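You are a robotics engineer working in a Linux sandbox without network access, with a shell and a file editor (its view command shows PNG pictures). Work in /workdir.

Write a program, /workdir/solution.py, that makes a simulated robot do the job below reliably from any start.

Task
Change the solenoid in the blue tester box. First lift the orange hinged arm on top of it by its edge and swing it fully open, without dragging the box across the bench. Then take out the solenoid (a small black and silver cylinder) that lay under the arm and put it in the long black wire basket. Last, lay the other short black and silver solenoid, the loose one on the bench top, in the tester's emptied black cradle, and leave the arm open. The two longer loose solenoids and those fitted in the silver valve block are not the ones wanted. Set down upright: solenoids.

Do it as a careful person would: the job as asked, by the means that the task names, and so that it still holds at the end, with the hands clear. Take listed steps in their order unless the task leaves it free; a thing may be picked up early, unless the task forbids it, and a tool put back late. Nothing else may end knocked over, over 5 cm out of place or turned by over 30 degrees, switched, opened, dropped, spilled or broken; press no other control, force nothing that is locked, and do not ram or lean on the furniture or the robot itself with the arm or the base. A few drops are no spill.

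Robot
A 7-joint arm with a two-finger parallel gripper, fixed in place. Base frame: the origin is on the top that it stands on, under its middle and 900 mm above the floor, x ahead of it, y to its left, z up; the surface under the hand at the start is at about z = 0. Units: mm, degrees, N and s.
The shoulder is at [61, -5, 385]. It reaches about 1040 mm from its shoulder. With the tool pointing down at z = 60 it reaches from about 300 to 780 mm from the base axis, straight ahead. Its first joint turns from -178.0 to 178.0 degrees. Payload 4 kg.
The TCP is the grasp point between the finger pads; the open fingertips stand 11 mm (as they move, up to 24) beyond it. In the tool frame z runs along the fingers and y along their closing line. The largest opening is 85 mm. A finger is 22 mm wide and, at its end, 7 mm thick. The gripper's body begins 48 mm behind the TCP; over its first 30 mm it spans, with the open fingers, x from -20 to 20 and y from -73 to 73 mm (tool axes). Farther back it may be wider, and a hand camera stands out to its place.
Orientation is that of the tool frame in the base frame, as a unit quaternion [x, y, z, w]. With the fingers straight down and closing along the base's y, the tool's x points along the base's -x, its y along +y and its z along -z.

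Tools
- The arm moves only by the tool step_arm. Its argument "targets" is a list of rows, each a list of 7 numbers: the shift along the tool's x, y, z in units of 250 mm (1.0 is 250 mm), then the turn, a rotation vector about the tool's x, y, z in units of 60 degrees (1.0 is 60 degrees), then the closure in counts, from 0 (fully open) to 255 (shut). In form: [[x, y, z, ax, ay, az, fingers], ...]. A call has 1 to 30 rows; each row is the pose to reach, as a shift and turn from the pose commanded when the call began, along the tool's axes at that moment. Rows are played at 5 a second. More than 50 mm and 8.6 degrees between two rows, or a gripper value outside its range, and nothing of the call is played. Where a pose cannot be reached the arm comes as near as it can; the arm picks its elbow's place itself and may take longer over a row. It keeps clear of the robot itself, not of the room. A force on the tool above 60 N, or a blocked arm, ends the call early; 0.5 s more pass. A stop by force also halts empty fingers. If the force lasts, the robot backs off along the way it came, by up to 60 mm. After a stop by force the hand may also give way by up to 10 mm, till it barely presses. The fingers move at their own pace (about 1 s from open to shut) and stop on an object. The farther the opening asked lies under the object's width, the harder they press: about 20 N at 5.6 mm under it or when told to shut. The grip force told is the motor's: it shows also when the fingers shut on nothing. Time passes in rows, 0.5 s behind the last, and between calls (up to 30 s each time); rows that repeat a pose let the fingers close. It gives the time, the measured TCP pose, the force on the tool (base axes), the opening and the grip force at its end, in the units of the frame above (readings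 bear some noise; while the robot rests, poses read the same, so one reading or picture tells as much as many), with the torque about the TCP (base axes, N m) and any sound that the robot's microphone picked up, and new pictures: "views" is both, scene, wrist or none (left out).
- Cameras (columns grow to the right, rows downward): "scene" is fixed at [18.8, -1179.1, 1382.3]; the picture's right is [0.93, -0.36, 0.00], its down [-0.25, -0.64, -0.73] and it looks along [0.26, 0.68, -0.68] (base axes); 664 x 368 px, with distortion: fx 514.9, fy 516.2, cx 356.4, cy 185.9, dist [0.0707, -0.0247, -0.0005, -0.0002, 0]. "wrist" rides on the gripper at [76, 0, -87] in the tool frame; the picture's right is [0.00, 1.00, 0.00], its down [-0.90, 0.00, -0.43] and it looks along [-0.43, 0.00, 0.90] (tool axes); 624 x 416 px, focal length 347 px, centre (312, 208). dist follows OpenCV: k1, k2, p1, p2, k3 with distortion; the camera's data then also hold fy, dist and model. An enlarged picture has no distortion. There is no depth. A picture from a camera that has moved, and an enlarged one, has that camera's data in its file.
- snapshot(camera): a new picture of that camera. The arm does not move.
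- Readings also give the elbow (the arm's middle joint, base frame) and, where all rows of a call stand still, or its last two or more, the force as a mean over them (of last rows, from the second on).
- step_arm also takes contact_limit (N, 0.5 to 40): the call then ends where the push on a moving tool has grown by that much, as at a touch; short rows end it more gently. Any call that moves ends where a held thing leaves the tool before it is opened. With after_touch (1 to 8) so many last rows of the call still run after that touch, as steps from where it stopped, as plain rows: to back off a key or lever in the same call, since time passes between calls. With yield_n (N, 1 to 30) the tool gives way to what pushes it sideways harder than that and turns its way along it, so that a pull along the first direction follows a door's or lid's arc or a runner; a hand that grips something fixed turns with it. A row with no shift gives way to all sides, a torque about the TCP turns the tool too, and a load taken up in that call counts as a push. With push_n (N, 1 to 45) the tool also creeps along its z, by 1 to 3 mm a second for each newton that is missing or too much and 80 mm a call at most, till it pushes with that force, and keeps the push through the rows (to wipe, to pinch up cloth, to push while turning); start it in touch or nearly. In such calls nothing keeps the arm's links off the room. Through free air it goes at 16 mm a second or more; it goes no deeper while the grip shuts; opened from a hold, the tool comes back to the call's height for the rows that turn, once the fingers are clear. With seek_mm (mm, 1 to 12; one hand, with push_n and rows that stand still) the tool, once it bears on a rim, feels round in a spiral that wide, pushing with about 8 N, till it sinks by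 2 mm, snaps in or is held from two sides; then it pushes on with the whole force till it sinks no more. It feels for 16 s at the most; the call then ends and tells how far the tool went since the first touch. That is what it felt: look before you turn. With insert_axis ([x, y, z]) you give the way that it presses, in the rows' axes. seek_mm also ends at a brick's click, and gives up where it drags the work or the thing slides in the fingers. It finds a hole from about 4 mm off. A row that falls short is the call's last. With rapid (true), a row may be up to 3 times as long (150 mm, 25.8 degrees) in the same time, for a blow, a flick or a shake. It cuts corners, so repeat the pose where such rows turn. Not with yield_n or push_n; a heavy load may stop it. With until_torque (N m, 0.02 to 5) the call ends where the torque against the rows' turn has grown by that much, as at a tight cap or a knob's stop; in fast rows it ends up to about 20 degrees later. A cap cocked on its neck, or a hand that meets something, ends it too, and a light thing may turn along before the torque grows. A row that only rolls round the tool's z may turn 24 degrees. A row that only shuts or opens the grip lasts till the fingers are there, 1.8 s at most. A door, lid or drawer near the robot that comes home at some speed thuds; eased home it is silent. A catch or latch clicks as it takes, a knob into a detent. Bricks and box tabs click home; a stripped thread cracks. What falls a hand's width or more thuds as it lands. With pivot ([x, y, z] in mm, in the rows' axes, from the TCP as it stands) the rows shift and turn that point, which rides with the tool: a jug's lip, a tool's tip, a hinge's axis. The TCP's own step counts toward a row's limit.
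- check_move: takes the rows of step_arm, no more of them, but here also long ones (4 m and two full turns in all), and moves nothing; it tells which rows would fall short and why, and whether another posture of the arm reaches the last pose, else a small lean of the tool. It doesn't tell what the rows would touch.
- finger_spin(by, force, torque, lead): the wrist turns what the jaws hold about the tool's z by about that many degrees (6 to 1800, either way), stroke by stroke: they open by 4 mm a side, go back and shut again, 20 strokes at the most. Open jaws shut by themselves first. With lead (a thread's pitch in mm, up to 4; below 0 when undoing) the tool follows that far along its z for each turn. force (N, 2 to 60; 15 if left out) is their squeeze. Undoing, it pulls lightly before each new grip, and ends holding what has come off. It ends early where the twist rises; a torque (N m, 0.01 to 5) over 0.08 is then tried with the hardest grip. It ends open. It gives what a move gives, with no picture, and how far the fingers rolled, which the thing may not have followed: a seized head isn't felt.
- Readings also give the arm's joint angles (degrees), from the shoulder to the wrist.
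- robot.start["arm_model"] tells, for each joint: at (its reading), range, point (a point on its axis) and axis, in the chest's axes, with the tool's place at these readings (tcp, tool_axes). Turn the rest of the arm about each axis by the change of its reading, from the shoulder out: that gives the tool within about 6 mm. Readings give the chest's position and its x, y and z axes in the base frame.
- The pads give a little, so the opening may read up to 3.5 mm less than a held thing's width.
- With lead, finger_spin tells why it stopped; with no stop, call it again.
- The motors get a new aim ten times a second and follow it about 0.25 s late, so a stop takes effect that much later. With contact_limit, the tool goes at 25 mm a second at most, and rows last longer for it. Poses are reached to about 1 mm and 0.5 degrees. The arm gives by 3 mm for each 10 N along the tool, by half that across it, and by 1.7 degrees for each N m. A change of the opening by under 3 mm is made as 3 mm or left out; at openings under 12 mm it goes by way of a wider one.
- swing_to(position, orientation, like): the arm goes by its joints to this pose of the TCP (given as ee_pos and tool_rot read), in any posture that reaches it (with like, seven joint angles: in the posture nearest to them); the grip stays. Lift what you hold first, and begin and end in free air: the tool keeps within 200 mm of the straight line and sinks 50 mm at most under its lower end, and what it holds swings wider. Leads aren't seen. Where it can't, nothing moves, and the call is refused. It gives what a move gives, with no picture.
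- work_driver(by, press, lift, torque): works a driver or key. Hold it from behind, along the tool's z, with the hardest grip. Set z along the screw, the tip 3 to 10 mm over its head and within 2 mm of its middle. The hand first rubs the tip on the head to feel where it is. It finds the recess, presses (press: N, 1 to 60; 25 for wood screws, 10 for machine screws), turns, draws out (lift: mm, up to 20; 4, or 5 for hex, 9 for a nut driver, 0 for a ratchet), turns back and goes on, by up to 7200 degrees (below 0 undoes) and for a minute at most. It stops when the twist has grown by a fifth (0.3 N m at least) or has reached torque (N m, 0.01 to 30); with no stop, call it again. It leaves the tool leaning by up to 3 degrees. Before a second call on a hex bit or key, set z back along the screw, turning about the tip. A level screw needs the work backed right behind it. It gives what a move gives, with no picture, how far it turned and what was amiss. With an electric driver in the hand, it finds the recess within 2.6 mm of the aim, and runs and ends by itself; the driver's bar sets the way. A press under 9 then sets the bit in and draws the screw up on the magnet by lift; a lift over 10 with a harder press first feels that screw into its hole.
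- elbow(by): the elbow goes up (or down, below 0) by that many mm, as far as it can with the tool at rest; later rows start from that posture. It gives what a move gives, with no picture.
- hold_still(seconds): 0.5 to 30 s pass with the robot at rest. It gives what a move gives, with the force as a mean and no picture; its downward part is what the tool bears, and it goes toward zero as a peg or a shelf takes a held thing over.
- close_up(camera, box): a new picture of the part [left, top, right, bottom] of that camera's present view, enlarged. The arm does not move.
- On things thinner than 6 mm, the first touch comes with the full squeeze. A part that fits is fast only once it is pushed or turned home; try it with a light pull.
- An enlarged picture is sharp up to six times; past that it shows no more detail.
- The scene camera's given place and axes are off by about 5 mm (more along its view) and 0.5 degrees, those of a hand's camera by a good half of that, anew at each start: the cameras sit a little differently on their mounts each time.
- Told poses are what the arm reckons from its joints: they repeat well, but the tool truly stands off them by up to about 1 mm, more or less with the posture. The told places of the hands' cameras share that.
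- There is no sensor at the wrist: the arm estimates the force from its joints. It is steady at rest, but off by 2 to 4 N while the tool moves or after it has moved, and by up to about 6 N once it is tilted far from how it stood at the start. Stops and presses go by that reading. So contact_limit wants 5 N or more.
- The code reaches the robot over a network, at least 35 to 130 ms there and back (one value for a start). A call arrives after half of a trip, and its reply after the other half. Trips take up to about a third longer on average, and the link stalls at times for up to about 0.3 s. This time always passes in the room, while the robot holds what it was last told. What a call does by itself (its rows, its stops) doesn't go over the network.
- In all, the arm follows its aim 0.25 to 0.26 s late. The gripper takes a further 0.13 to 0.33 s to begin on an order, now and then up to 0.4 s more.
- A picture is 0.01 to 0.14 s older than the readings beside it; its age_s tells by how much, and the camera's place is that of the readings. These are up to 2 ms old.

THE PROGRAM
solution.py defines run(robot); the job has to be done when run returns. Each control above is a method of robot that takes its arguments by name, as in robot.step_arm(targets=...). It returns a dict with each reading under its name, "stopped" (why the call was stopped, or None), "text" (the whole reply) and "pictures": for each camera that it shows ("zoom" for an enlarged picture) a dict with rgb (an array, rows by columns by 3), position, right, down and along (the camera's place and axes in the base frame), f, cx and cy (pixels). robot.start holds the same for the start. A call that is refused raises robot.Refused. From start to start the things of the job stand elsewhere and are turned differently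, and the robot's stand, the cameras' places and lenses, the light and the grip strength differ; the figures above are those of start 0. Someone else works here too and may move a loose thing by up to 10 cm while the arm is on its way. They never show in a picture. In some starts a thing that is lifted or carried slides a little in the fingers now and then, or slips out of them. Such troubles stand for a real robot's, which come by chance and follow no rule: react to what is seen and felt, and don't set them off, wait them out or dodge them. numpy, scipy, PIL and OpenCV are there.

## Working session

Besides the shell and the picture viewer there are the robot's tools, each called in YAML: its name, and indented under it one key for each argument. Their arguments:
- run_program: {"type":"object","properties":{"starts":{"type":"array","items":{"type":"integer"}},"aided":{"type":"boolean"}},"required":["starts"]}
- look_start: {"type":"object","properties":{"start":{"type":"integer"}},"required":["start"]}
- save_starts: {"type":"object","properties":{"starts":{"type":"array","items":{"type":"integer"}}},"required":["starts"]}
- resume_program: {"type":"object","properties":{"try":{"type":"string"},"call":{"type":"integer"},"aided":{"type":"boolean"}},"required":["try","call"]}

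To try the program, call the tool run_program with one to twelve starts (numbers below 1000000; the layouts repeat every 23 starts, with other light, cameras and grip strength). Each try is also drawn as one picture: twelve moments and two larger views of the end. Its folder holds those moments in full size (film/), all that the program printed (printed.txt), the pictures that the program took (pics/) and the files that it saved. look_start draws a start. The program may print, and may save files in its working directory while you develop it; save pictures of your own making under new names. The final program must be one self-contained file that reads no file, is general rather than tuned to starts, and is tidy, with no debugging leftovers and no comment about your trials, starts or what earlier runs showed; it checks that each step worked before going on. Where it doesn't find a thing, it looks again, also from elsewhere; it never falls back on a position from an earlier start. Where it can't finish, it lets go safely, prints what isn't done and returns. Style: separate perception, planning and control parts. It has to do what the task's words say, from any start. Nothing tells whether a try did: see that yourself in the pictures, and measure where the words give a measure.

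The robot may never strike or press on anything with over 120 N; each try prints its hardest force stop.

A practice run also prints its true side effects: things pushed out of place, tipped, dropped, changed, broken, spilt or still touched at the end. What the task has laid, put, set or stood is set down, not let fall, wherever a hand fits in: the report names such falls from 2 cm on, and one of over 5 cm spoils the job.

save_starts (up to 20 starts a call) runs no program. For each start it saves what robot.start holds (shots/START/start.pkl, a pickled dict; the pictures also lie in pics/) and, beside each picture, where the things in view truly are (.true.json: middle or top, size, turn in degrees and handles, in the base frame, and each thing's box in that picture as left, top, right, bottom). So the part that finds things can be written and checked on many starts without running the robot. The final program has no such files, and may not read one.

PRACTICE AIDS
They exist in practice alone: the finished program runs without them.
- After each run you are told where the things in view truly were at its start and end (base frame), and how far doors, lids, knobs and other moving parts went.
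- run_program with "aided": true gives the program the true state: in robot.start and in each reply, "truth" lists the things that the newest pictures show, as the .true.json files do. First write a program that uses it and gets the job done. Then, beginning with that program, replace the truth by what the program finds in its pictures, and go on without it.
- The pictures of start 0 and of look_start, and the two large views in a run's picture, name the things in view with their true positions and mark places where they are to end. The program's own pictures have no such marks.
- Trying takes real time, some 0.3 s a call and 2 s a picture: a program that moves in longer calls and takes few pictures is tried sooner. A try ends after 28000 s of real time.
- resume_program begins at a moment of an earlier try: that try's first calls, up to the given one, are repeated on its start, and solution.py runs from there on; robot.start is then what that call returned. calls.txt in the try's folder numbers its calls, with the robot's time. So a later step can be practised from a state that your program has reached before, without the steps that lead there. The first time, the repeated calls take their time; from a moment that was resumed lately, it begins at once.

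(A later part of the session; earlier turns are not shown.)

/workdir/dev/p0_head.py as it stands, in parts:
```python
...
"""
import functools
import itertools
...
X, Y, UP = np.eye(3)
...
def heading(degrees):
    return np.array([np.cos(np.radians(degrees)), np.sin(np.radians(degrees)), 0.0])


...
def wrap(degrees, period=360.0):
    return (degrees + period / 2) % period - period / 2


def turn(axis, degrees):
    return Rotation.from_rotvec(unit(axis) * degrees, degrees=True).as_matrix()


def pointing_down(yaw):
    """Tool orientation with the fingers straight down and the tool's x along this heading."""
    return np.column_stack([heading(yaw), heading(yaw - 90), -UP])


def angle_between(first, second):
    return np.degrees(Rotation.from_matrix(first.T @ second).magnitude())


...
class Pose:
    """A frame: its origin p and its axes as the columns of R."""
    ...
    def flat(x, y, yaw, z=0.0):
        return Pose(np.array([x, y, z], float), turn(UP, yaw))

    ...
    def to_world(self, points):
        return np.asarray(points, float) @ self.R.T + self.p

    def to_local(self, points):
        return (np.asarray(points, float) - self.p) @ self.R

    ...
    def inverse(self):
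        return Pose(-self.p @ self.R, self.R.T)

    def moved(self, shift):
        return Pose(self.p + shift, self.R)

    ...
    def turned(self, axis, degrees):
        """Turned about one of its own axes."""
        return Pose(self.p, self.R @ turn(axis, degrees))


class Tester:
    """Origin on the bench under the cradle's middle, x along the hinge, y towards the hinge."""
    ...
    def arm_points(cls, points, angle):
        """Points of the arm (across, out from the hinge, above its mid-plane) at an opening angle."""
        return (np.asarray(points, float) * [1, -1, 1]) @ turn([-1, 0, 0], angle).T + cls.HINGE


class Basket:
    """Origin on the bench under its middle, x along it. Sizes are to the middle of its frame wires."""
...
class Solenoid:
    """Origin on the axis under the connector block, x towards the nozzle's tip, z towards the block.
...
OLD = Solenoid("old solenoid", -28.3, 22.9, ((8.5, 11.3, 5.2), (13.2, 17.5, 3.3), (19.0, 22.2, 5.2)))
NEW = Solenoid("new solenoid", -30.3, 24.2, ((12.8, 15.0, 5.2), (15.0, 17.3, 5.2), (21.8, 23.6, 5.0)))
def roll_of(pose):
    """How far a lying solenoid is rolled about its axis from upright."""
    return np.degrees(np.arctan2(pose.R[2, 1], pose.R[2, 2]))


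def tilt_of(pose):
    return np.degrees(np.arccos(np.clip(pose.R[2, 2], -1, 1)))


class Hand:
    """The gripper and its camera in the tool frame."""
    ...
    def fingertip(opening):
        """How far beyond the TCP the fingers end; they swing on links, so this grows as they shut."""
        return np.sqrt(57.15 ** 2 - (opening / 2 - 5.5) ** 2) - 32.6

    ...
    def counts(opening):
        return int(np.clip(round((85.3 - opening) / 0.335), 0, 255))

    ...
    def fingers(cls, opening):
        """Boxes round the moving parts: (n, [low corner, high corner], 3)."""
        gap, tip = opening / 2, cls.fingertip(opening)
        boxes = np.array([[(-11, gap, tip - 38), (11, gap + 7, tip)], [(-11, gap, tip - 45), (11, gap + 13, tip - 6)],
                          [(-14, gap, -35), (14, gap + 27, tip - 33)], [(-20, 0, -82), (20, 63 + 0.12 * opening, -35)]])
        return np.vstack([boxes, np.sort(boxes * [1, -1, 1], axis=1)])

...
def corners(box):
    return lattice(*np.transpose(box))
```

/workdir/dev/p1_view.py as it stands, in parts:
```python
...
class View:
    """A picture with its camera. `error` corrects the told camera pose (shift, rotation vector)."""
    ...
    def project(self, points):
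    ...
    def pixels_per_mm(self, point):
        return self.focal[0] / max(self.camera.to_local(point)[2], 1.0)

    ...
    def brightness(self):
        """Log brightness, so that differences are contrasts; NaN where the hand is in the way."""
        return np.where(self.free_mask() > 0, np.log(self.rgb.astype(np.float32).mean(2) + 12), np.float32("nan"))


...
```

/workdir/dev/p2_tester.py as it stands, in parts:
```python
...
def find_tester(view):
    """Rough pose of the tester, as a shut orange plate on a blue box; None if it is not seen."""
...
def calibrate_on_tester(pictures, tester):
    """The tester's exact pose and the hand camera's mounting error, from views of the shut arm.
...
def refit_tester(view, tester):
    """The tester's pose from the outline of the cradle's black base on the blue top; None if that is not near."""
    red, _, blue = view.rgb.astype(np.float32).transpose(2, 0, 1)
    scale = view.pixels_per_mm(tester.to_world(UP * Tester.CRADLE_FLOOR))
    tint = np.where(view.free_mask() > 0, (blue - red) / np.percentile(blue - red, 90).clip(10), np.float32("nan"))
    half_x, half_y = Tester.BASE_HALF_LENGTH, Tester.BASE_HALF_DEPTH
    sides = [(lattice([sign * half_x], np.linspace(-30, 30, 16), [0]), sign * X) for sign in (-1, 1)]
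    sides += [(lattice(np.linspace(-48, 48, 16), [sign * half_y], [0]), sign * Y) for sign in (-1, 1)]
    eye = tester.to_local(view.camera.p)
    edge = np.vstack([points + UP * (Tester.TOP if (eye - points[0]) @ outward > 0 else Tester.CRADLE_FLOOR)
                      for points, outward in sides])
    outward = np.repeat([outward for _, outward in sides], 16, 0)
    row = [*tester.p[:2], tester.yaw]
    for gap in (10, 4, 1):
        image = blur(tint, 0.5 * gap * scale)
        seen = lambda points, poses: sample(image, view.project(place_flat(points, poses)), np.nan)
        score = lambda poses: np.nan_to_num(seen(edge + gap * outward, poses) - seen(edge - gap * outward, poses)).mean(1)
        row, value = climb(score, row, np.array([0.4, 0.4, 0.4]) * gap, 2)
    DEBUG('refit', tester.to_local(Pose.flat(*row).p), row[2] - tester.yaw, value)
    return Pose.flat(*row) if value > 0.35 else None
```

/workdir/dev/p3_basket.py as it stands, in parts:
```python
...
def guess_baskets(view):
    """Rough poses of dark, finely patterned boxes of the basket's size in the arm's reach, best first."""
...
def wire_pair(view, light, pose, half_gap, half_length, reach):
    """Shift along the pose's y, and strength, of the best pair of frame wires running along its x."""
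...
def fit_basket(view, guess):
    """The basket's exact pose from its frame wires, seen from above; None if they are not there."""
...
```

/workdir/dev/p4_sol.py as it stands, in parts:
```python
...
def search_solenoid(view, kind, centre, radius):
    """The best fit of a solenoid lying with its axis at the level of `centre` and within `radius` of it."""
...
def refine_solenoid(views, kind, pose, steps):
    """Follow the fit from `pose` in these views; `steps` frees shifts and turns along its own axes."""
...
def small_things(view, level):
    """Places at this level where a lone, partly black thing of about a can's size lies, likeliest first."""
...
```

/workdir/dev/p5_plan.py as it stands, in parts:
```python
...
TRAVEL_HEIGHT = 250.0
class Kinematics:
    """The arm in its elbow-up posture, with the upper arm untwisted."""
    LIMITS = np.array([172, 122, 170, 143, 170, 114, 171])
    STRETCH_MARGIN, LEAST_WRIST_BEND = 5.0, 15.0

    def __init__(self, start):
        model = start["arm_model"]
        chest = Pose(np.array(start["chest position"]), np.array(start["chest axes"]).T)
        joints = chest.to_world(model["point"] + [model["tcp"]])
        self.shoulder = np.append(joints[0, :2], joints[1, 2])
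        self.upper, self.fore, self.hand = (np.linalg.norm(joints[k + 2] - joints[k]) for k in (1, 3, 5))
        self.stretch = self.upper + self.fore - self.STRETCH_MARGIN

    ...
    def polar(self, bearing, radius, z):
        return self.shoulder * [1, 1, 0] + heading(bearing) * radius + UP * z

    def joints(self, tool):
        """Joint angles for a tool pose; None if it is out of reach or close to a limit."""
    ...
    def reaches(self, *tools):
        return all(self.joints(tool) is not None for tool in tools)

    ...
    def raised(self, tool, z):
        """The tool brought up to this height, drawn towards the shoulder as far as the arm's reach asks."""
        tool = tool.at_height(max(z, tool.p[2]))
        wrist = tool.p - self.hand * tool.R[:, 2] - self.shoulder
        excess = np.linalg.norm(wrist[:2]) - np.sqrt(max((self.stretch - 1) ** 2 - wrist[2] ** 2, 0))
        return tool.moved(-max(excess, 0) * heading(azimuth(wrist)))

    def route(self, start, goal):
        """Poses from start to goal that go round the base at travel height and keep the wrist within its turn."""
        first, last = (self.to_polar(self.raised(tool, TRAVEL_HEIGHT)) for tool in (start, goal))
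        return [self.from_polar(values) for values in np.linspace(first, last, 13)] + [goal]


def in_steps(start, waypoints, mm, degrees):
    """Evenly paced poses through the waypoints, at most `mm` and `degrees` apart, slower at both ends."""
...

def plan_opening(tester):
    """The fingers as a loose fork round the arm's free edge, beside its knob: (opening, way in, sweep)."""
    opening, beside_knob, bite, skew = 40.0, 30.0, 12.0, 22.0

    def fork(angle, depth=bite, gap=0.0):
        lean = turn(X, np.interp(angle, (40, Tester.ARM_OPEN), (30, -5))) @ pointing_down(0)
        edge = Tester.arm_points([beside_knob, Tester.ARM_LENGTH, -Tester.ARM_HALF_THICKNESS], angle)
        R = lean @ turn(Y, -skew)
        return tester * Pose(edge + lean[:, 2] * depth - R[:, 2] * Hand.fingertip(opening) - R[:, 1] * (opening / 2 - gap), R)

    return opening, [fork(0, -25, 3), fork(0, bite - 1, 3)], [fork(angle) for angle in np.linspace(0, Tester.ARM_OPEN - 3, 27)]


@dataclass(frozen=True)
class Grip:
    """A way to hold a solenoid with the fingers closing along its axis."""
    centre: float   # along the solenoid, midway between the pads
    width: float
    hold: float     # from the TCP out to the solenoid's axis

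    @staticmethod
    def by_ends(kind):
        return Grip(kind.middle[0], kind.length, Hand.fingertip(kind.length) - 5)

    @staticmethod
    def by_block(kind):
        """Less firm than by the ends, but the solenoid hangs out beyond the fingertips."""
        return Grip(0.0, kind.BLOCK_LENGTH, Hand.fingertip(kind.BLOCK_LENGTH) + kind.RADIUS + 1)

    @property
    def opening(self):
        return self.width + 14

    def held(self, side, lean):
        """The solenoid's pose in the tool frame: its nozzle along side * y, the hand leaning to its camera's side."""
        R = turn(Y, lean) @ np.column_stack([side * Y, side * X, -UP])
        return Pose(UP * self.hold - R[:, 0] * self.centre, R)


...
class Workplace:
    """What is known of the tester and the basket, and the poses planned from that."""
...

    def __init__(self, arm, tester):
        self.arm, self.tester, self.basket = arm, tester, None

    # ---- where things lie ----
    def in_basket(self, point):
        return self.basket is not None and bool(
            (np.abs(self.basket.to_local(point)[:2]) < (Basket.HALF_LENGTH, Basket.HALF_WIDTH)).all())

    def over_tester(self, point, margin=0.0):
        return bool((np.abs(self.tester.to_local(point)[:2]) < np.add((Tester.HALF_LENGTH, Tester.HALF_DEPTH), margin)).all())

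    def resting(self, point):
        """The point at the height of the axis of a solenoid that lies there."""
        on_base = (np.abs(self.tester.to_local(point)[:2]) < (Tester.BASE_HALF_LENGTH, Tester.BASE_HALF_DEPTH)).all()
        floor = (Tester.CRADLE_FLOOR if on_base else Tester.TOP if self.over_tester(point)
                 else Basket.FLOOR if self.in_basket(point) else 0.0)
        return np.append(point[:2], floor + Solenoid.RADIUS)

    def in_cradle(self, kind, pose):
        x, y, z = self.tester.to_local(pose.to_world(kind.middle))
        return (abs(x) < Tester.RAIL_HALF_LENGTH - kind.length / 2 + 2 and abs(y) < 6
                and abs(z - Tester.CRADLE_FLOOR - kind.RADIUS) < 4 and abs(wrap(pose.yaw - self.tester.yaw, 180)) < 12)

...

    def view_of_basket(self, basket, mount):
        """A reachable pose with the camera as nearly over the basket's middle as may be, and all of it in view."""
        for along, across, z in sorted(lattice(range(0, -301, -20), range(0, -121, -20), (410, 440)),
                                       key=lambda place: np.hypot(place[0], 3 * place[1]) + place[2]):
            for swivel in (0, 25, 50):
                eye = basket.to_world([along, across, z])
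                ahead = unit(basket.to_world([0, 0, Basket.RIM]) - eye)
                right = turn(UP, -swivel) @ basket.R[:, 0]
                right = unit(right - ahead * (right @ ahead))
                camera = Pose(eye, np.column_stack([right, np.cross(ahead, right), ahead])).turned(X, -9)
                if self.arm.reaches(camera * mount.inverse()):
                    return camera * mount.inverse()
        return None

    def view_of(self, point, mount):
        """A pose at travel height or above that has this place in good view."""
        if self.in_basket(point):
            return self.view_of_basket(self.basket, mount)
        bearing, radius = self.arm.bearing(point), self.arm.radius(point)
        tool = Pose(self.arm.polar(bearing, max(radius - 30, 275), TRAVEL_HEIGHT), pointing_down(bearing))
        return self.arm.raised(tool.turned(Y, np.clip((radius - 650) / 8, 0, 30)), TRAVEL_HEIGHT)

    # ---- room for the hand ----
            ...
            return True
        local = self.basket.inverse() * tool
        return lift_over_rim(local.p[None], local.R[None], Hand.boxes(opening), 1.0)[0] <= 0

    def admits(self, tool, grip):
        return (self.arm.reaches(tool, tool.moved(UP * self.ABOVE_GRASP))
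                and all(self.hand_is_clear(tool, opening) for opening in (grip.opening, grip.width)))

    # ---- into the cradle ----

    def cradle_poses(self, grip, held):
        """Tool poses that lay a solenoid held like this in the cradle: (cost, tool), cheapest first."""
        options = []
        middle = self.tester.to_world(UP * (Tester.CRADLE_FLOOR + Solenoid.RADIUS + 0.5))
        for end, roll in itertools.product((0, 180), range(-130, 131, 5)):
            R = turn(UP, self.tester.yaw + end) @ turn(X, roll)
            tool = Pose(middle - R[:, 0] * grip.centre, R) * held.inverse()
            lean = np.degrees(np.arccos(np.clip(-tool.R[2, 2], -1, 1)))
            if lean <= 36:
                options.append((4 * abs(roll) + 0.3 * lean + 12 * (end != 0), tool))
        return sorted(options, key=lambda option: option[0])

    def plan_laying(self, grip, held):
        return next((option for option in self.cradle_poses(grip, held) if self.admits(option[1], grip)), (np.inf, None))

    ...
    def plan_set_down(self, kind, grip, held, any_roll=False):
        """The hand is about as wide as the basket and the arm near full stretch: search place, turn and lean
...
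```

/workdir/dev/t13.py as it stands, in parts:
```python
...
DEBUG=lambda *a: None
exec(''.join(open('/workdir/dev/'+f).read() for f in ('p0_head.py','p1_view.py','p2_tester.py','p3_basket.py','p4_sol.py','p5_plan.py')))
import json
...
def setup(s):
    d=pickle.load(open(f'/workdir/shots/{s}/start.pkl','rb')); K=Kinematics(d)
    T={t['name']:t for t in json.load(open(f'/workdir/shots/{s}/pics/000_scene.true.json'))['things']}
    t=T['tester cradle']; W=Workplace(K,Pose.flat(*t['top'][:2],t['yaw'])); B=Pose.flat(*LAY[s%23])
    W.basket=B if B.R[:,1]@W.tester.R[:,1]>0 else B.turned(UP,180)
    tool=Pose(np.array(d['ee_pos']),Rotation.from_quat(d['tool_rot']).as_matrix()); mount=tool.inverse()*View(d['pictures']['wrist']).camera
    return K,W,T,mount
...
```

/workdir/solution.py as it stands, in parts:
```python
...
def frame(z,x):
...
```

```bash
cd /workdir/dev; python - <<'EOF'
import re
def sub(f,a,b,n=1):
    s=open(f).read(); assert a in s,(f,a); open(f,'w').write(s.replace(a,b,n))
sub('p5_plan.py',"STRETCH_MARGIN, LEAST_WRIST_BEND = 5.0, 15.0","STRETCH_MARGIN, LEAST_WRIST_BEND = 5.0, 10.0")
s=open('p5_plan.py').read()
a=s.index("def plan_opening(tester):"); b=s.index("@dataclass(frozen=True)\nclass Grip:")
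s=s[:a]+'''@dataclass(frozen=True)
class Fork:
    """The fingers as a loose fork round the orange arm's free edge, beside its knob."""
    skew: float
    OPENING, BESIDE_KNOB, BITE = 40.0, 30.0, 12.0

    def at(self, angle, depth=BITE, gap=0.0):
        """The tool in the tester's frame, with the edge `depth` inside the fork and `gap` off the lower finger."""
        lean = turn(X, np.interp(angle, (40, Tester.ARM_OPEN), (30, -5))) @ pointing_down(0)
        edge = Tester.arm_points([self.BESIDE_KNOB, Tester.ARM_LENGTH, -Tester.ARM_HALF_THICKNESS], angle)
        R = lean @ turn(Y, -self.skew)
        return Pose(edge + lean[:, 2] * depth - R[:, 2] * Hand.fingertip(self.OPENING) - R[:, 1] * (self.OPENING / 2 - gap), R)

    def path(self, angle):
        """From before the edge at this angle, onto it, and round to just short of the arm's stop."""
        sweep = [self.at(each) for each in np.linspace(angle, Tester.ARM_OPEN - 3, 27)]
        return [self.at(angle, -25, 3), self.at(angle, self.BITE - 1, 3), *sweep]


'''+s[b:]
a=s.index("    def view_of_basket(self, basket, mount):")
s=s[:a]+'''    def survey_poses(self):
        """High views that between them cover the bench round the robot."""
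        return [Pose(self.arm.polar(bearing, 430, 400), pointing_down(bearing)).turned(Y, 20) for bearing in (0, -45, -90, 45, 90)]

    def overview(self, point):
        """A high pose that has this place well inside the hand camera's picture."""
        bearing = self.arm.bearing(point)
        return self.arm.raised(Pose(point * [1, 1, 0] + heading(bearing) * 30, pointing_down(bearing)), 360)

    def calibration_poses(self, point):
        """Three views of a place, turned and raised enough to tell the camera's errors from the place's own."""
        bearing = self.arm.bearing(point)
        return [Pose(point + UP * height - heading(bearing + spin) * back, pointing_down(bearing + spin))
                for spin, height, back in ((80, 110, 40), (0, 220, 20), (-80, 110, 40))]

'''+s[a:]
s=s.replace('''            return self.view_of_basket(self.basket, mount)
        bearing''','''            return self.view_of_basket(self.basket, mount)
        from_front = Pose(self.tester.p + UP * TRAVEL_HEIGHT, pointing_down(self.tester.yaw - 90))
        if self.over_tester(point) and self.arm.reaches(from_front):
            return from_front
        bearing''')
s=s.replace('''    # ---- into the cradle ----
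''','''    # ---- opening the tester ----

    def plan_opening(self, angle):
        """The fork's path from this opening angle on; None if the robot cannot reach all of it."""
        paths = ([self.tester * pose for pose in Fork(skew).path(angle)] for skew in (22, 11, 0))
        return next((path for path in paths if self.arm.reaches(*path)), None)

    # ---- into the cradle ----
''')
s=s.replace("12 * (end != 0)","5 * (end != 0)")
s=s.replace('''    def __init__(self, arm, tester):
        self.arm, self.tester, self.basket = arm, tester, None
''','''    def __init__(self, arm):
        self.arm, self.tester, self.basket = arm, None, None

    def facing_front(self, basket):
        """The basket's pose with its x away from the robot."""
        return basket if basket.R[:, 0] @ (basket.p - self.arm.shoulder) > 0 else basket.turned(UP, 180)
''')
open('p5_plan.py','w').write(s)
sub('t13.py',"W=Workplace(K,Pose.flat(*t['top'][:2],t['yaw']));","W=Workplace(K); W.tester=Pose.flat(*t['top'][:2],t['yaw']);")
EOF
cat > t15.py <<'EOF'
from t13 import *
for s in range(23):
    K,W,T,mount=setup(s)
    p=W.plan_opening(0); pt=W.tester.to_world([0,26,116])
    print(s,round(W.basket.yaw),round(W.facing_front(W.basket).yaw),round(K.bearing(W.basket.p)),p is not None and round(angle_between(p[0].R,(W.tester*Fork(22).at(0)).R)),K.reaches(W.overview(pt),*W.calibration_poses(pt),*W.survey_poses()),K.joints(W.view_of(pt,mount)),K.reaches(K.raised(p[-1],p[-1].p[2]+70)), (K.raised(p[-1],p[-1].p[2]+70).p-p[-1].p))
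EOF
python t15.py
```

```text
0 -7 -7 -1 0 True [  27.6   26.3    0.   103.9   -0.    49.8 -162.6] True [ 0.  0. 70.]
1 -57 -57 -5 0 True [   7.2   29.     0.    98.8   -0.    52.1 -142.2] True [ 0.  0. 70.]
2 -38 -38 -5 0 True [   7.2   29.1    0.    98.8   -0.    52.1 -142.2] True [ 0.  0. 70.]
3 -31 -31 -4 0 True [  10.8   33.5    0.    90.6   -0.    55.9 -145.8] True [ 0.  0. 70.]
4 -30 -30 -7 0 True [   6.3   37.     0.    83.9   -0.    59.1 -141.3] True [-4.5 -0.2 70. ]
5 -42 -42 4 0 True [  27.7   26.3    0.   103.9   -0.    49.9 -162.7] True [ 0.  0. 70.]
6 -75 -75 -13 0 True [   2.5   32.6    0.    92.3   -0.    55.1 -137.5] True [ 0.  0. 70.]
7 -25 -25 -7 0 True [  10.8   33.5    0.    90.6   -0.    55.9 -145.8] True [ 0.  0. 70.]
8 -46 -46 -6 0 True [   7.2   29.1    0.    98.8   -0.    52.1 -142.2] True [ 0.  0. 70.]
9 -33 -33 -7 0 True [  10.8   33.5    0.    90.6   -0.    55.9 -145.8] True [ 0.  0. 70.]
10 -50 -50 -6 0 True [  12.5   26.     0.   104.4   -0.    49.7 -147.5] True [ 0.  0. 70.]
11 -61 -61 -4 0 True [   7.2   29.1    0.    98.8   -0.    52.1 -142.2] True [ 0.  0. 70.]
12 -59 -59 -12 0 True [   7.2   29.1    0.    98.8   -0.    52.1 -142.2] True [ 0.  0. 70.]
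13 -30 -30 -12 0 True [   2.5   32.6    0.    92.3   -0.    55.1 -137.5] True [ 0.  0. 70.]
14 -76 -76 -8 0 True [   7.2   29.1    0.    98.8   -0.    52.1 -142.2] True [ 0.  0. 70.]
15 -60 -60 -7 0 True [   7.2   29.1    0.    98.8   -0.    52.1 -142.2] True [ 0.  0. 70.]
16 -46 -46 -2 0 True [  18.6   23.3    0.   109.1   -0.    47.6 -153.6] True [ 0.  0. 70.]
17 -46 -46 -6 0 True [   7.2   29.     0.    98.9   -0.    52.1 -142.2] True [ 0.  0. 70.]
18 -35 -35 -9 0 True [   2.5   32.6    0.    92.3   -0.    55.1 -137.5] True [ 0.  0. 70.]
19 -83 -83 -7 0 True [  10.8   33.5    0.    90.6   -0.    55.9 -145.8] True [ 0.  0. 70.]
20 -58 -58 -12 0 True [   7.2   29.1    0.    98.8   -0.    52.1 -142.2] True [ 0.  0. 70.]
21 -43 -43 -3 0 True [   2.5   32.6    0.    92.3   -0.    55.1 -137.5] True [ 0.  0. 70.]
22 9 9 33 11 True [  55.4   39.8    0.    78.4   -0.    61.8 -145.4] True [ 0.  0. 70.]
```

```bash
cd /workdir/dev; python - <<'EOF'
def sub(f,a,b,n=1):
    s=open(f).read(); assert a in s,(f,a); open(f,'w').write(s.replace(a,b,n))
sub('p5_plan.py','''    def facing_front(self, basket):
        """The basket's pose with its x away from the robot."""
        return basket if basket.R[:, 0] @ (basket.p - self.arm.shoulder) > 0 else basket.turned(UP, 180)
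''','''    def near_end_first(self, basket):
        """The basket's pose with its x running away from the robot or to the robot's right."""
        return basket if basket.R[:, 0] @ heading(self.arm.bearing(basket.p) - 45) > 0 else basket.turned(UP, 180)
''')
sub('p2_tester.py','''    DEBUG('refit', tester.to_local(Pose.flat(*row).p), row[2] - tester.yaw, value)
''','''    DEBUG('refit', tester.to_local(Pose.flat(*row).p)[:2], row[2] - tester.yaw, value)
''')
s=open('p3_basket.py').read()
s+='''def centre_on_rim(view, basket, along):
    """The basket's pose, corrected sideways from a close view of the rim round `along`; None if the rim is not there."""
    across, strength = wire_pair(view, view.brightness(), basket.moved(basket.R[:, 0] * along), Basket.HALF_WIDTH, 80, 7)
    DEBUG('rim', across, strength)
    return basket.moved(basket.R[:, 1] * across) if strength > 0.3 and abs(across) < 6.5 else None


'''
open('p3_basket.py','w').write(s)
EOF
cat > p6_control.py <<'EOF'
# ======================================================================================
# Control
# ======================================================================================

class Setback(Exception):
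    """A step did not work, and may be tried again."""


class Dropped(Setback):
    """The held solenoid has left the fingers."""


class Blocked(Setback):
    """The hand met something on its way."""


class FellShort(Setback):
    """The arm did not get to a pose, with nothing in its way."""


class Failure(Exception):
    """The job cannot be finished."""


class Arm:
    """Moves the robot and takes its pictures."""
    ROWS_PER_CALL, TOUCH = 20, 7.0

    def __init__(self, robot):
        self.robot, self.reading = robot, robot.start
        self.kinematics = Kinematics(robot.start)
        self.first_tool, self.first_view = self.tool, View(robot.start["pictures"]["wrist"])
        self.mount = self.tool.inverse() * self.first_view.camera
        self.camera_error = np.zeros(6)
        self.closure, self.held_width = 0, None

    @property
    def tool(self):
        return Pose(np.array(self.reading["ee_pos"], float), Rotation.from_quat(self.reading["tool_rot"]).as_matrix())

    @property
    def opening(self):
        return self.reading["grip_width"]

    # ---- moves ----

    def play(self, poses, **options):
        """One call of rows, given as poses in the base frame. Returns why it stopped, if it did."""
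        here = self.tool
        rows = [[*(here.to_local(pose.p) / 250).tolist(),
                 *(Rotation.from_matrix(here.R.T @ pose.R).as_rotvec(degrees=True) / 60).tolist(), self.closure]
                for pose in poses + poses[-1:]]
        try:
            self.reading = self.robot.step_arm(targets=rows, views="none", **options)
        except self.robot.Refused as refusal:
            raise FellShort(f"a move was refused ({refusal})") from refusal
        if self.reading["stopped"]: DEBUG('stop', self.reading["stopped"][:60], self.tool.p, self.reading["force"])
        self.check_hold()
        return self.reading["stopped"]

    def check_hold(self):
        if self.held_width is not None and ("left the tool" in (self.reading["stopped"] or "")
                                            or self.opening < self.held_width - 5):
            self.held_width = None
            raise Dropped("the solenoid slipped out of the fingers")

    def move(self, waypoints, mm=35.0):
        """Through the waypoints to the last of them."""
        poses = in_steps(self.tool, waypoints, mm, 7.5)
        for first in range(0, len(poses), self.ROWS_PER_CALL):
            part = poses[first:first + self.ROWS_PER_CALL]
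            if self.play(part):
                raise Blocked("the hand met something")
            if np.linalg.norm(self.tool.p - part[-1].p) > 9 or angle_between(self.tool.R, part[-1].R) > 4:
                DEBUG('short', self.tool.p, part[-1].p, self.reading["joint angles"], self.reading["force"])
                raise FellShort("the arm could not get there")

    def feel(self, waypoints, limit=TOUCH):
        """Slowly through the waypoints, stopping at a touch. Returns the way left to the last of them."""
        poses = in_steps(self.tool, waypoints, 5.0, 3.0)
        for first in range(0, len(poses), self.ROWS_PER_CALL):
            if self.play(poses[first:first + self.ROWS_PER_CALL], contact_limit=limit):
                break
        return float(np.linalg.norm(self.tool.p - waypoints[-1].p))

    def settle(self, goal):
        """Take out what a long move has left of its error."""
        if np.linalg.norm(self.tool.p - goal.p) > 1.0 or angle_between(self.tool.R, goal.R) > 0.5:
            self.move([goal])

    def swing(self, goal):
        """By the joints into the planning posture, in free air."""
        joints = self.kinematics.joints(goal)
        if joints is None:
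            raise FellShort("a pose is out of reach")
        try:
            self.reading = self.robot.swing_to(position=goal.p.tolist(), like=joints.tolist(),
                                               orientation=Rotation.from_matrix(goal.R).as_quat().tolist())
        except self.robot.Refused as refusal:
            raise FellShort(f"a swing was refused ({refusal})") from refusal
        self.check_hold()
        if self.reading["stopped"]:
            raise Blocked("the hand met something")

    def travel(self, goal):
        """To a pose, by way of the travel height unless it is close by."""
        if np.linalg.norm((self.tool.p - goal.p)[:2]) < 25 and angle_between(self.tool.R, goal.R) < 20:
            self.move([goal])
        else:
            try:
                self.move(self.kinematics.route(self.tool, goal))
            except FellShort:
                self.rise(TRAVEL_HEIGHT + 50)
                self.swing(self.kinematics.raised(goal, TRAVEL_HEIGHT + 50))
                self.move([goal])
        self.settle(goal)

    def rise(self, z, mm=25.0):
        self.move([self.kinematics.raised(self.tool, z)], mm)

    # ---- fingers ----

    def set_opening(self, opening):
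        self.held_width, self.closure = None, Hand.counts(opening)
        for _ in range(3):
            if abs(self.opening - opening) > 2.5:
                self.play([self.tool] * 3)

    def grip(self, width):
        """Close on something of this width, and check that it is there."""
        self.closure = Hand.counts(width - 10)
        self.play([self.tool] * 7)
        DEBUG('grip', self.opening, self.reading["grasp_force"])
        if not width - 4 < self.opening < width + 2.5:
            raise Setback(f"the fingers closed to {self.opening:.0f} mm instead of {width:.0f}")
        self.held_width = self.opening

    # ---- pictures ----

    def as_view(self, camera, picture):
        if camera == "scene":
            return View(picture)
        return View(picture, self.camera_error, [self.tool.to_world(corners(box)) for box in Hand.fingers(self.opening)])

    def look(self, camera):
        return self.as_view(camera, self.robot.snapshot(camera=camera)["pictures"][camera])

    def close_up(self, camera, point, radius):
        """An enlarged view that shows `radius` mm round a point."""
        view = View(self.robot.start["pictures"][camera])
        if camera == "wrist":
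            point = self.first_tool.to_world(self.tool.to_local(point))
        half = np.clip(radius * view.pixels_per_mm(point) / view.size[1], 1 / 12, 1 / 2) * view.size
        middle = np.clip(view.project(point), half, view.size - half)
        box = np.round([*(middle - half), *(middle + half)]).astype(int).tolist()
        return self.as_view(camera, self.robot.close_up(camera=camera, box=box)["pictures"]["zoom"])


EOF
cat > p7_job.py <<'EOF'
# ======================================================================================
# The job
# ======================================================================================

class Finder:
    """Takes the cameras to where things can be seen, and keeps the workplace up to date."""
    SURE, LIKELY = 5.4, 4.0  # scores of a solenoid's fit, from close by and from afar

    def __init__(self, arm, place):
        self.arm, self.place = arm, place

    def wide_views(self):
        """The fixed camera's view, then both cameras' from a row of high poses."""
        yield self.arm.look("scene")
        for pose in self.place.survey_poses():
            self.arm.travel(pose)
            yield self.arm.look("wrist")
            yield self.arm.look("scene")

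    # ---- the tester ----

    def measure_tester(self):
        plate_middle = Tester.arm_points([0, Tester.ARM_LENGTH / 2, Tester.ARM_HALF_THICKNESS], 0)
        for view in self.wide_views():
            rough = find_tester(view)
            if rough is None:
                continue
            self.arm.swing(self.place.overview(rough.to_world(plate_middle)))
            rough = find_tester(self.arm.look("wrist")) or rough
            point, pictures = rough.to_world(plate_middle), []
            for pose in self.place.calibration_poses(point):
                self.arm.move([pose])
                pictures.append(self.arm.close_up("wrist", point, 70).picture)
            tester, error, misfit = calibrate_on_tester(pictures, rough)
            DEBUG('tester', tester.p[:2], tester.yaw, error, misfit)
            if misfit < 0.6:
                self.place.tester, self.arm.camera_error = tester, error
                return
        raise Failure("the tester was not found")

    def check_tester(self):
        """Follow the tester if it has been shifted; the cradle has to be in the hand camera's view."""
        tester = self.place.tester
        seen = refit_tester(self.arm.close_up("wrist", tester.to_world(UP * Tester.CRADLE_FLOOR), 75), tester)
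        if seen is not None and (np.linalg.norm(seen.p - tester.p) > 2 or abs(wrap(seen.yaw - tester.yaw)) > 2):
            self.place.tester = seen

    def arm_angle(self):
        self.arm.travel(self.place.view_of(self.place.tester.p, self.arm.mount))
        angle, overlap = arm_angle(self.arm.look("wrist"), self.place.tester)
        DEBUG('arm', angle, overlap)
        if overlap < 0.5:
            raise Setback("the orange arm is not where it was")
        return angle

    # ---- the basket ----

    def measure_basket(self):
        known = [self.place.basket] if self.place.basket else []
        for guess in itertools.chain(known, (guess for view in self.wide_views() for guess in guess_baskets(view))):
            for _ in range(2):
                pose = self.place.view_of_basket(self.place.near_end_first(guess), self.arm.mount)
                if pose is None:
                    break
                self.arm.travel(pose)
                view = self.arm.look("wrist")
                basket = next(filter(None, (fit_basket(view, each) for each in guess_baskets(view)[:1] + [guess])), None)
                if basket is None:
                    break
                if np.linalg.norm(basket.p - guess.p) < 50:
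                    self.place.basket = self.place.near_end_first(basket)
                    return
                guess = basket
        raise Failure("the wire basket was not found")

    def check_rim(self):
        """From just above the basket: is its rim where it was measured? Takes up a small sideways error."""
        basket = self.place.basket
        seen = centre_on_rim(self.arm.look("wrist"), basket, basket.to_local(self.arm.tool.p)[0])
        self.place.basket = seen or basket
        return seen is not None

    # ---- the solenoids ----

    def fit_near(self, camera, kind, point, radius):
        centre = self.place.resting(point)
        view = self.arm.close_up(camera, centre, radius + 35)
        pose, score = search_solenoid(view, kind, centre, radius)
        DEBUG('fit', camera, kind.name[:3], radius, pose and pose.p, pose and pose.yaw, pose and roll_of(pose), score)
        return pose, score

    def seen_near(self, kind, point, radius):
        """The solenoid's pose if the hand camera, as it stands, shows it within `radius` of a point."""
        pose, score = self.fit_near("wrist", kind, point, radius)
        if score > self.LIKELY and (radius > 40 or abs(self.place.resting(pose.p)[2] - pose.p[2]) > 1):
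            pose, score = self.fit_near("wrist", kind, pose.p, 20)
        if score < self.SURE or (kind is NEW and self.place.in_basket(pose.p)):
            return None
        return pose.turned(X, -roll_of(pose)) if abs(roll_of(pose)) < 7 else pose

    def likely_places(self, kind):
        """Places where ever more views show something like this solenoid."""
        for view in self.wide_views():
            camera = "wrist" if view.hand else "scene"
            fits = []
            for point in small_things(view, Solenoid.RADIUS):
                fits.append(self.fit_near(camera, kind, point, 24))
                if fits[-1][1] > self.SURE:
                    break
            yield from (pose.p for pose, score in sorted(fits, key=lambda fit: -fit[1])[:3] if score > self.LIKELY)

    def locate(self, kind, hint):
        """The solenoid's pose, seen from close by. Looks first round the hint, if there is one."""
        hints = [(hint, (35, 130))] if hint is not None else []
        for point, radii in itertools.chain(hints, ((point, (35, 130)) for point in self.likely_places(kind))):
            pose = self.place.view_of(point, self.arm.mount)
            if pose is None or not self.place.arm.reaches(pose):
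                continue
            self.arm.travel(pose)
            found = next(filter(None, (self.seen_near(kind, point, radius) for radius in radii)), None)
            if found:
                return found
        raise Failure(f"the {kind.name} was not found")

    def in_hand(self, kind, held):
        """The solenoid's pose in the tool frame, as the hand camera shows it."""
        pose = self.arm.tool * held
        seen, score = refine_solenoid([self.arm.close_up("wrist", pose.to_world(kind.middle), 38)], kind, pose,
                                      (0, 0.8, 0.8, 0, 1.5, 3))
        DEBUG('in hand', pose.to_local(seen.p), Rotation.from_matrix(pose.R.T @ seen.R).as_rotvec(degrees=True), score)
        return held


class Job:
    ATTEMPTS = 10

    def __init__(self, robot):
        self.arm = Arm(robot)
        self.place = Workplace(self.arm.kinematics)
        self.finder = Finder(self.arm, self.place)
        self.last_seen = {OLD: None, NEW: None}
        self.grasp = None
        self.steps = [("open the orange arm", self.open_tester),
                      ("put the old solenoid in the basket", self.remove_old),
                      ("lay the new solenoid in the cradle", self.fit_new),
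                      ("leave the orange arm open", self.open_tester)]

    def run(self):
        try:
            while self.steps:
                self.persist(self.steps[0][1])
                self.steps.pop(0)
            print("Done: the old solenoid is in the basket, the new one in the cradle, and the arm is open.")
        except Failure as failure:
            print(f"Stopped, because {failure}. Not done: {'; '.join(name for name, _ in self.steps)}.")
        finally:
            self.withdraw()

    def persist(self, step):
        """Repeat a step, which looks and then acts, until its look finds the work done."""
        trouble = "a step had no effect"
        for _ in range(self.ATTEMPTS):
            try:
                self.put_back()
                if step():
                    return
            except Setback as setback:
                trouble = str(setback)
                print(f"Trying again: {trouble}.")
        raise Failure(trouble)

    # ---- the steps: each returns True once it sees that its work is done ----

    def open_tester(self):
        if self.place.tester is None:
            self.finder.measure_tester()
        angle = self.finder.arm_angle()
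        if angle > Tester.ARM_OPEN - 8:
            return True
        path = self.place.plan_opening(angle if angle > 8 else 0.0)
        if path is None:
            raise Failure("the orange arm is out of reach")
        self.arm.set_opening(Fork.OPENING)
        self.arm.travel(path[0].moved(UP * 40))
        self.arm.move(path[:1], 20)
        try:
            if self.arm.feel(path[1:2]) > 4:
                self.arm.move(path[:1], 10)
                raise Blocked("the fingers did not get round the orange arm's edge")
            self.arm.move(path[2:], 5.5)
        finally:
            self.arm.rise(self.arm.tool.p[2] + 70)
        self.arm.set_opening(Hand.WIDEST)
        return False

    def remove_old(self):
        if self.place.basket is None:
            self.finder.measure_basket()
            self.last_seen[OLD] = self.place.tester.p
        pose = self.look_for(OLD)
        if self.place.in_basket(pose.p) and tilt_of(pose) < 15:
            return True
        if self.place.in_cradle(OLD, pose) and tilt_of(pose) < 15:
            self.pick(OLD, pose, self.place.plan_grasp_for_basket)
            self.set_in_basket(OLD)
        else:
            self.pick(OLD, pose, self.place.plan_grasp_for_cradle)
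            self.lay_in_cradle(OLD)
        return False

    def fit_new(self):
        pose = self.look_for(NEW)
        if self.place.in_cradle(NEW, pose) and tilt_of(pose) < 15:
            return True
        self.pick(NEW, pose, self.place.plan_grasp_for_cradle)
        self.lay_in_cradle(NEW)
        return False

    # ---- handling a solenoid ----

    def look_for(self, kind):
        self.arm.rise(TRAVEL_HEIGHT)
        self.arm.set_opening(Hand.WIDEST)
        pose = self.finder.locate(kind, self.last_seen[kind])
        self.last_seen[kind] = pose.p
        return pose

    @contextlib.contextmanager
    def carrying(self, kind):
        """Note where the solenoid leaves the hand, whether it is let go or slips."""
        try:
            yield
        finally:
            if self.arm.held_width is None:
                self.last_seen[kind] = (self.arm.tool * self.grasp.held).p

    def pick(self, kind, pose, plan):
        """Take hold, after a last look from just above, and lift."""
        for _ in range(3):
            grasp = plan(kind, pose)
            if grasp is None:
                raise Failure(f"the {kind.name} lies where the hand cannot take it")
            self.arm.set_opening(grasp.grip.opening)
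            self.arm.travel(grasp.tool.moved(UP * Workplace.ABOVE_GRASP))
            planned, pose = pose, self.finder.seen_near(kind, pose.p, 12)
            if pose is None:
                raise Setback(f"the {kind.name} is no longer where it was")
            if np.linalg.norm(pose.p - planned.p) < 6 and angle_between(pose.R, planned.R) < 10:
                break
        else:
            raise Setback(f"the {kind.name} looks different each time")
        self.grasp = replace(grasp, tool=pose * grasp.held.inverse())
        above = self.grasp.tool.moved(UP * Workplace.ABOVE_GRASP)
        self.arm.move([above, self.grasp.tool.moved(UP * 30)], 20)
        try:
            if self.arm.feel([self.grasp.tool]) > 3:
                raise Blocked(f"the fingers met something beside the {kind.name}")
            self.arm.grip(grasp.grip.width)
        except Setback:
            self.let_go(above)
            raise
        with self.carrying(kind):
            self.arm.move([above], 12)

    def let_go(self, *way_out):
        self.arm.set_opening(self.grasp.grip.opening)
        self.arm.move(way_out, 15)

    def lay_in_cradle(self, kind):
        with self.carrying(kind):
            self.arm.travel(self.laying_pose().moved(UP * 90))
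            self.finder.check_tester()
            self.grasp = replace(self.grasp, held=self.finder.in_hand(kind, self.grasp.held))
            tool = self.laying_pose()
            self.arm.move([tool.moved(UP * 60), tool.moved(UP * 18)], 20)
            if self.arm.feel([tool.moved(-UP)]) > 8:
                self.arm.move([tool.moved(UP * 60)], 15)
                raise Blocked(f"the {kind.name} met something above the cradle")
            self.arm.set_opening(self.grasp.grip.opening)
        self.let_go(tool.moved(UP * Workplace.ABOVE_GRASP))

    def laying_pose(self):
        tool = self.place.plan_laying(self.grasp.grip, self.grasp.held)[1]
        if tool is None:
            raise Setback("there is no way into the cradle with this hold")
        return tool

    def set_in_basket(self, kind):
        with self.carrying(kind):
            for offset in (0, 0, 2.5, -2.5):
                plan = self.go_over_basket(kind)
                path = [pose.moved(self.place.basket.R[:, 1] * offset) for pose in plan.path]
                try:
                    self.arm.move(path[:1], 15)
                    short = self.arm.feel(path[1:])
                    DEBUG('basket short', short, plan.gap, self.arm.reading["force"])
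                    if short < 3 or plan.gap + short < 15:
                        self.arm.set_opening(self.grasp.grip.opening)
                        return
                finally:
                    let_go_at = self.arm.tool
                    self.arm.move([pose for pose in path[1::-1] if pose.p[2] > let_go_at.p[2]], 15)
        raise Blocked("the hand found no way down into the basket")

    def go_over_basket(self, kind):
        """Bring the held solenoid just above the rim, and plan the way down from what is seen there."""
        for _ in range(3):
            plan = self.place.plan_set_down(kind, self.grasp.grip, self.grasp.held)
            if plan is None:
                raise Failure("the basket is out of reach")
            self.arm.travel(plan.path[0])
            before = self.place.basket
            if self.finder.check_rim():
                self.finder.in_hand(kind, self.grasp.held)
                return replace(plan, path=[pose.moved(self.place.basket.p - before.p) for pose in plan.path])
            self.finder.measure_basket()
        raise Setback("the basket's rim is not where it was measured")

    # ---- leaving things safe ----

    def put_back(self):
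        """Set a solenoid that is still held down where it was taken."""
        if self.arm.held_width is not None:
            above = self.grasp.tool.moved(UP * Workplace.ABOVE_GRASP)
            self.arm.travel(above)
            self.arm.feel([self.grasp.tool])
            self.let_go(above)

    def withdraw(self):
        with contextlib.suppress(Setback):
            self.put_back()
        with contextlib.suppress(Setback):
            self.arm.rise(TRAVEL_HEIGHT + 50)


def run(robot):
    Job(robot).run()
EOF
sed -i 's/^import functools/import contextlib\nimport functools/' p0_head.py
cat > dbg.py <<'EOF'


import pickle as _pk, time as _tm
_L=[]; _T={}
def _f(a):
    if isinstance(a,(float,np.floating)): return f'{a:.2f}' if abs(a)<10 else f'{a:.1f}'
    if isinstance(a,(np.ndarray,list)): return '['+' '.join(f'{x:.1f}' for x in np.ravel(a))+']'
    return str(a)
def DEBUG(*a):
    s=' '.join(_f(x) for x in a); _L.append(dict(msg=s)); open('debug.txt','a').write(s+'\n')
class _Spy:
    def __init__(s,r): s._r=r; s.start=r.start; s.Refused=r.Refused; s.n=0; s.keep('start',{},r.start)
    def keep(s,name,kw,o):
        _L.append(dict(name=name,n=s.n,kw=kw,o={k:v for k,v in o.items() if k!='pictures'},pics={k:{kk:(cv2.imencode('.png',vv)[1] if kk=='rgb' else vv) for kk,vv in p.items()} for k,p in (o.get('pictures') or {}).items()}))
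        for t in o.get('truth') or []:
            if t['name'] in('spare solenoid','lock-up solenoid'):
                c=np.array(t['centre']); old=_T.get(t['name'])
                if old is None or np.linalg.norm(old[0]-c)>1.5 or abs(old[1]-t['tilt'])>2: DEBUG('   truth',t['name'][:5],c,t['yaw'],'tilt',t['tilt'],t['foot_top_z']); _T[t['name']]=(c,t['tilt'])
    def __getattr__(s,name):
        def f(**kw):
            o=getattr(s._r,name)(**kw); s.n+=1
            if name in('snapshot','close_up'): DEBUG(f'  #{s.n} t={o.get("time_s")}',name,kw['camera'])
            s.keep(name,kw,o); return o
        return f
_run=run
def run(robot):
    try: _run(_Spy(robot))
    finally: _pk.dump(_L,open('log.pkl','wb'))
EOF
cat > build.py <<'EOF'
import sys,re
src=''.join(open('/workdir/dev/'+f).read() for f in ('p0_head.py','p1_view.py','p2_tester.py','p3_basket.py','p4_sol.py','p5_plan.py','p6_control.py','p7_job.py'))
if 'final' in sys.argv: src=''.join(l for l in src.splitlines(True) if 'DEBUG' not in l)
else: src+=open('/workdir/dev/dbg.py').read()
for extra in sys.argv[1:]:
    if extra.endswith('.py'): src+=open('/workdir/dev/'+extra).read()
compile(src,'s','exec'); open('/workdir/solution.py','w').write(src); print(len(src.splitlines()),'lines')
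EOF
python build.py; python -m pyflakes ../solution.py 2>&1 | head
```

```text
1571 lines
python3.13: No module named pyflakes
```

run_program:
  starts: [0,1,3]
  aided: true

```text
start 0: the program ran to its end; ended at 337 s after 181 calls; force stops 0; side effects: none; picture: runs/013_start0/film.png
truly, at the start (base frame, mm): probe arm middle [455.0, 215.0, 115.0], turned to 0.1 degrees (shut -9.0, open 106.0); spare solenoid middle [444.0, 192.0, 94.0], turned -45.0 degrees; mesh basket top [802.0, -19.0, 5.0], turned 173.0 degrees; lock-up solenoid middle [335.0, -179.0, 16.0], turned -96.0 degrees; tester cradle top [438.0, 198.0, 79.0], turned -45.0 degrees; solenoid tester middle [438.0, 198.0, 60.0], turned -45.0 degrees; solenoid tester plug middle [617.0, 434.0, 200.0], turned -45.0 degrees; bath lid middle [205.0, 502.0, 205.0], turned -45.0 degrees; ultrasonic bath plug middle [419.0, 632.0, 270.0], turned -45.0 degrees
truly, at the end (base frame, mm): probe arm middle [494.0, 253.0, 152.0], turned to 106.0 degrees (shut -9.0, open 106.0); spare solenoid middle [929.0, -44.0, 15.0], turned -110.0 degrees; mesh basket top [802.0, -19.0, 5.0], turned 173.0 degrees; lock-up solenoid middle [336.0, -176.0, 16.0], turned -98.0 degrees; solenoid tester middle [438.0, 198.0, 60.0], turned -45.0 degrees; steel parts dish middle [368.0, -28.0, 21.0], turned -45.0 degrees; servo cover middle [269.0, 57.0, 6.0], turned -45.0 degrees; ring pliers middle [617.0, -342.0, 6.0], turned -45.0 degrees
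truly, parts that move: probe arm turns from -9 (shut) to 106 (open) degrees: 0.1 at the start, 0.1 to 106 on the way, 106 at the end; tester on key slides from 0 (shut) to 2 (open) mm: -0 at the start, -0 to -0 on the way, -0 at the end; test key slides from 0 (shut) to 2 (open) mm: -0 at the start, -0 to -0 on the way, -0 at the end; pliers handle turns from 0 (shut) to 24 (open) degrees: -0 at the start, -0 to -0 on the way, -0 at the end
Trying again: the basket's rim is not where it was measured.
Trying again: the solenoid slipped out of the fingers.
Trying again: the solenoid slipped out of the fingers.
Trying again: the fingers closed to 54 mm instead of 51.
Trying again: the fingers closed to 54 mm instead of 51.
Trying again: the fingers closed to 54 mm instead of 51.
Trying again: the fingers closed to 54 mm instead of 51.
Trying again: the old solenoid is no longer where it was.
Trying again: the fingers closed to 54 mm instead of 51.
Stopped, because the fingers closed to 54 mm instead of 51. Not done: put the old solenoid in the basket; lay the new solenoid in the cradle; leave the orange arm open.

start 1: the program ran to its end; ended at 149 s after 80 calls; force stops 0; side effects: none; picture: runs/013_start1/film.png
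truly, at the start (base frame, mm): probe arm middle [526.0, 74.0, 115.0], turned to 0.1 degrees (shut -9.0, open 106.0); spare solenoid middle [515.0, 51.0, 94.0], turned -45.0 degrees; mesh basket top [868.0, -75.0, 5.0], turned -57.0 degrees; lock-up solenoid middle [219.0, -417.0, 16.0], turned -57.0 degrees; tester cradle top [509.0, 57.0, 79.0], turned -45.0 degrees; solenoid tester middle [509.0, 57.0, 60.0], turned -45.0 degrees; steel parts dish middle [438.0, -170.0, 21.0], turned -45.0 degrees; test key middle [509.0, -57.0, 35.0], slid to -0.0 (shut 0.0, open 2.0); tester on key middle [480.0, -29.0, 35.0], slid to -0.0 (shut 0.0, open 2.0); servo cover middle [339.0, -85.0, 6.0], turned -45.0 degrees; spacer sleeve middle [659.0, -364.0, 4.0], turned -45.0 degrees; valve body bolt middle [708.0, -300.0, 4.0], turned 175.0 degrees; valve body bolt middle [703.0, -314.0, 4.0], turned 178.0 degrees; valve body bolt middle [700.0, -334.0, 4.0], turned -156.0 degrees; valve body bolt middle [701.0, -346.0, 4.0], turned 176.0 degrees
truly, at the end (base frame, mm): probe arm middle [564.0, 112.0, 152.0], turned to 106.0 degrees (shut -9.0, open 106.0); spare solenoid middle [809.0, 8.0, 20.0], turned -59.0 degrees; mesh basket top [868.0, -75.0, 5.0], turned -57.0 degrees; lock-up solenoid middle [508.0, 56.0, 95.0], turned -44.0 degrees; tester cradle top [509.0, 57.0, 79.0], turned -45.0 degrees; solenoid tester middle [509.0, 57.0, 60.0], turned -45.0 degrees; tester on key middle [480.0, -29.0, 35.0], slid to -0.0 (shut 0.0, open 2.0); test key middle [509.0, -57.0, 35.0], slid to -0.0 (shut 0.0, open 2.0); solenoid tester plug middle [688.0, 292.0, 200.0], turned -45.0 degrees; solenoid tester cord middle [628.0, 229.0, 38.0]; servo cover middle [339.0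, -85.0, 6.0], turned -45.0 degrees; steel parts dish middle [438.0, -170.0, 21.0], turned -45.0 degrees; bath heat key middle [280.0, 224.0, 45.0], slid to -0.0 (shut 0.0, open 2.0); funnel middle [240.0, 14.0, 63.0], turned -45.0 degrees; bath lid middle [276.0, 361.0, 205.0], turned -45.0 degrees; ultrasonic bath plug middle [490.0, 490.0, 270.0], turned -45.0 degrees
truly, parts that move: probe arm turns from -9 (shut) to 106 (open) degrees: 0.1 at the start, 0.1 to 106 on the way, 106 at the end; test key slides from 0 (shut) to 2 (open) mm: -0 at the start, -0 to -0 on the way, -0 at the end; tester on key slides from 0 (shut) to 2 (open) mm: -0 at the start, -0 to -0 on the way, -0 at the end; bath heat key slides from 0 (shut) to 2 (open) mm: -0 at the start, -0 to -0 on the way, -0 at the end
Done: the old solenoid is in the basket, the new one in the cradle, and the arm is open.

start 3: the program ran to its end; ended at 206 s after 116 calls; force stops 0; side effects: none; picture: runs/013_start3/film.png
truly, at the start (base frame, mm): probe arm middle [562.0, 109.0, 115.0], turned to 0.1 degrees (shut -9.0, open 106.0); spare solenoid middle [550.0, 86.0, 94.0], turned -45.0 degrees; mesh basket top [952.0, -55.0, 5.0], turned 149.0 degrees; lock-up solenoid middle [218.0, -317.0, 16.0], turned -9.0 degrees; tester cradle top [544.0, 92.0, 79.0], turned -45.0 degrees; solenoid tester middle [544.0, 92.0, 60.0], turned -45.0 degrees; steel parts dish middle [474.0, -134.0, 21.0], turned -45.0 degrees
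truly, at the end (base frame, mm): probe arm middle [600.0, 147.0, 152.0], turned to 106.0 degrees (shut -9.0, open 106.0); spare solenoid middle [554.0, 87.0, 93.0], turned -48.0 degrees; mesh basket top [952.0, -55.0, 5.0], turned 149.0 degrees; lock-up solenoid middle [218.0, -317.0, 16.0], turned -9.0 degrees; tester cradle top [544.0, 92.0, 79.0], turned -45.0 degrees; solenoid tester middle [544.0, 92.0, 60.0], turned -45.0 degrees; steel parts dish middle [474.0, -134.0, 21.0], turned -45.0 degrees; servo cover middle [375.0, -49.0, 6.0], turned -45.0 degrees
truly, parts that move: probe arm turns from -9 (shut) to 106 (open) degrees: 0.1 at the start, 0.1 to 106 on the way, 106 at the end; tester on key slides from 0 (shut) to 2 (open) mm: -0 at the start, -0 to -0 on the way, -0 at the end; test key slides from 0 (shut) to 2 (open) mm: -0 at the start, -0 to -0 on the way, -0 at the end
Trying again: the solenoid slipped out of the fingers.
Trying again: the old solenoid is no longer where it was.
Trying again: the old solenoid is no longer where it was.
Trying again: the old solenoid is no longer where it was.
Trying again: the old solenoid is no longer where it was.
Trying again: the old solenoid is no longer where it was.
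Trying again: the old solenoid is no longer where it was.
Trying again: the old solenoid is no longer where it was.
Trying again: the old solenoid is no longer where it was.
Trying again: the old solenoid is no longer where it was.
Stopped, because the old solenoid is no longer where it was. Not done: put the old solenoid in the basket; lay the new solenoid in the cradle; leave the orange arm open.
```

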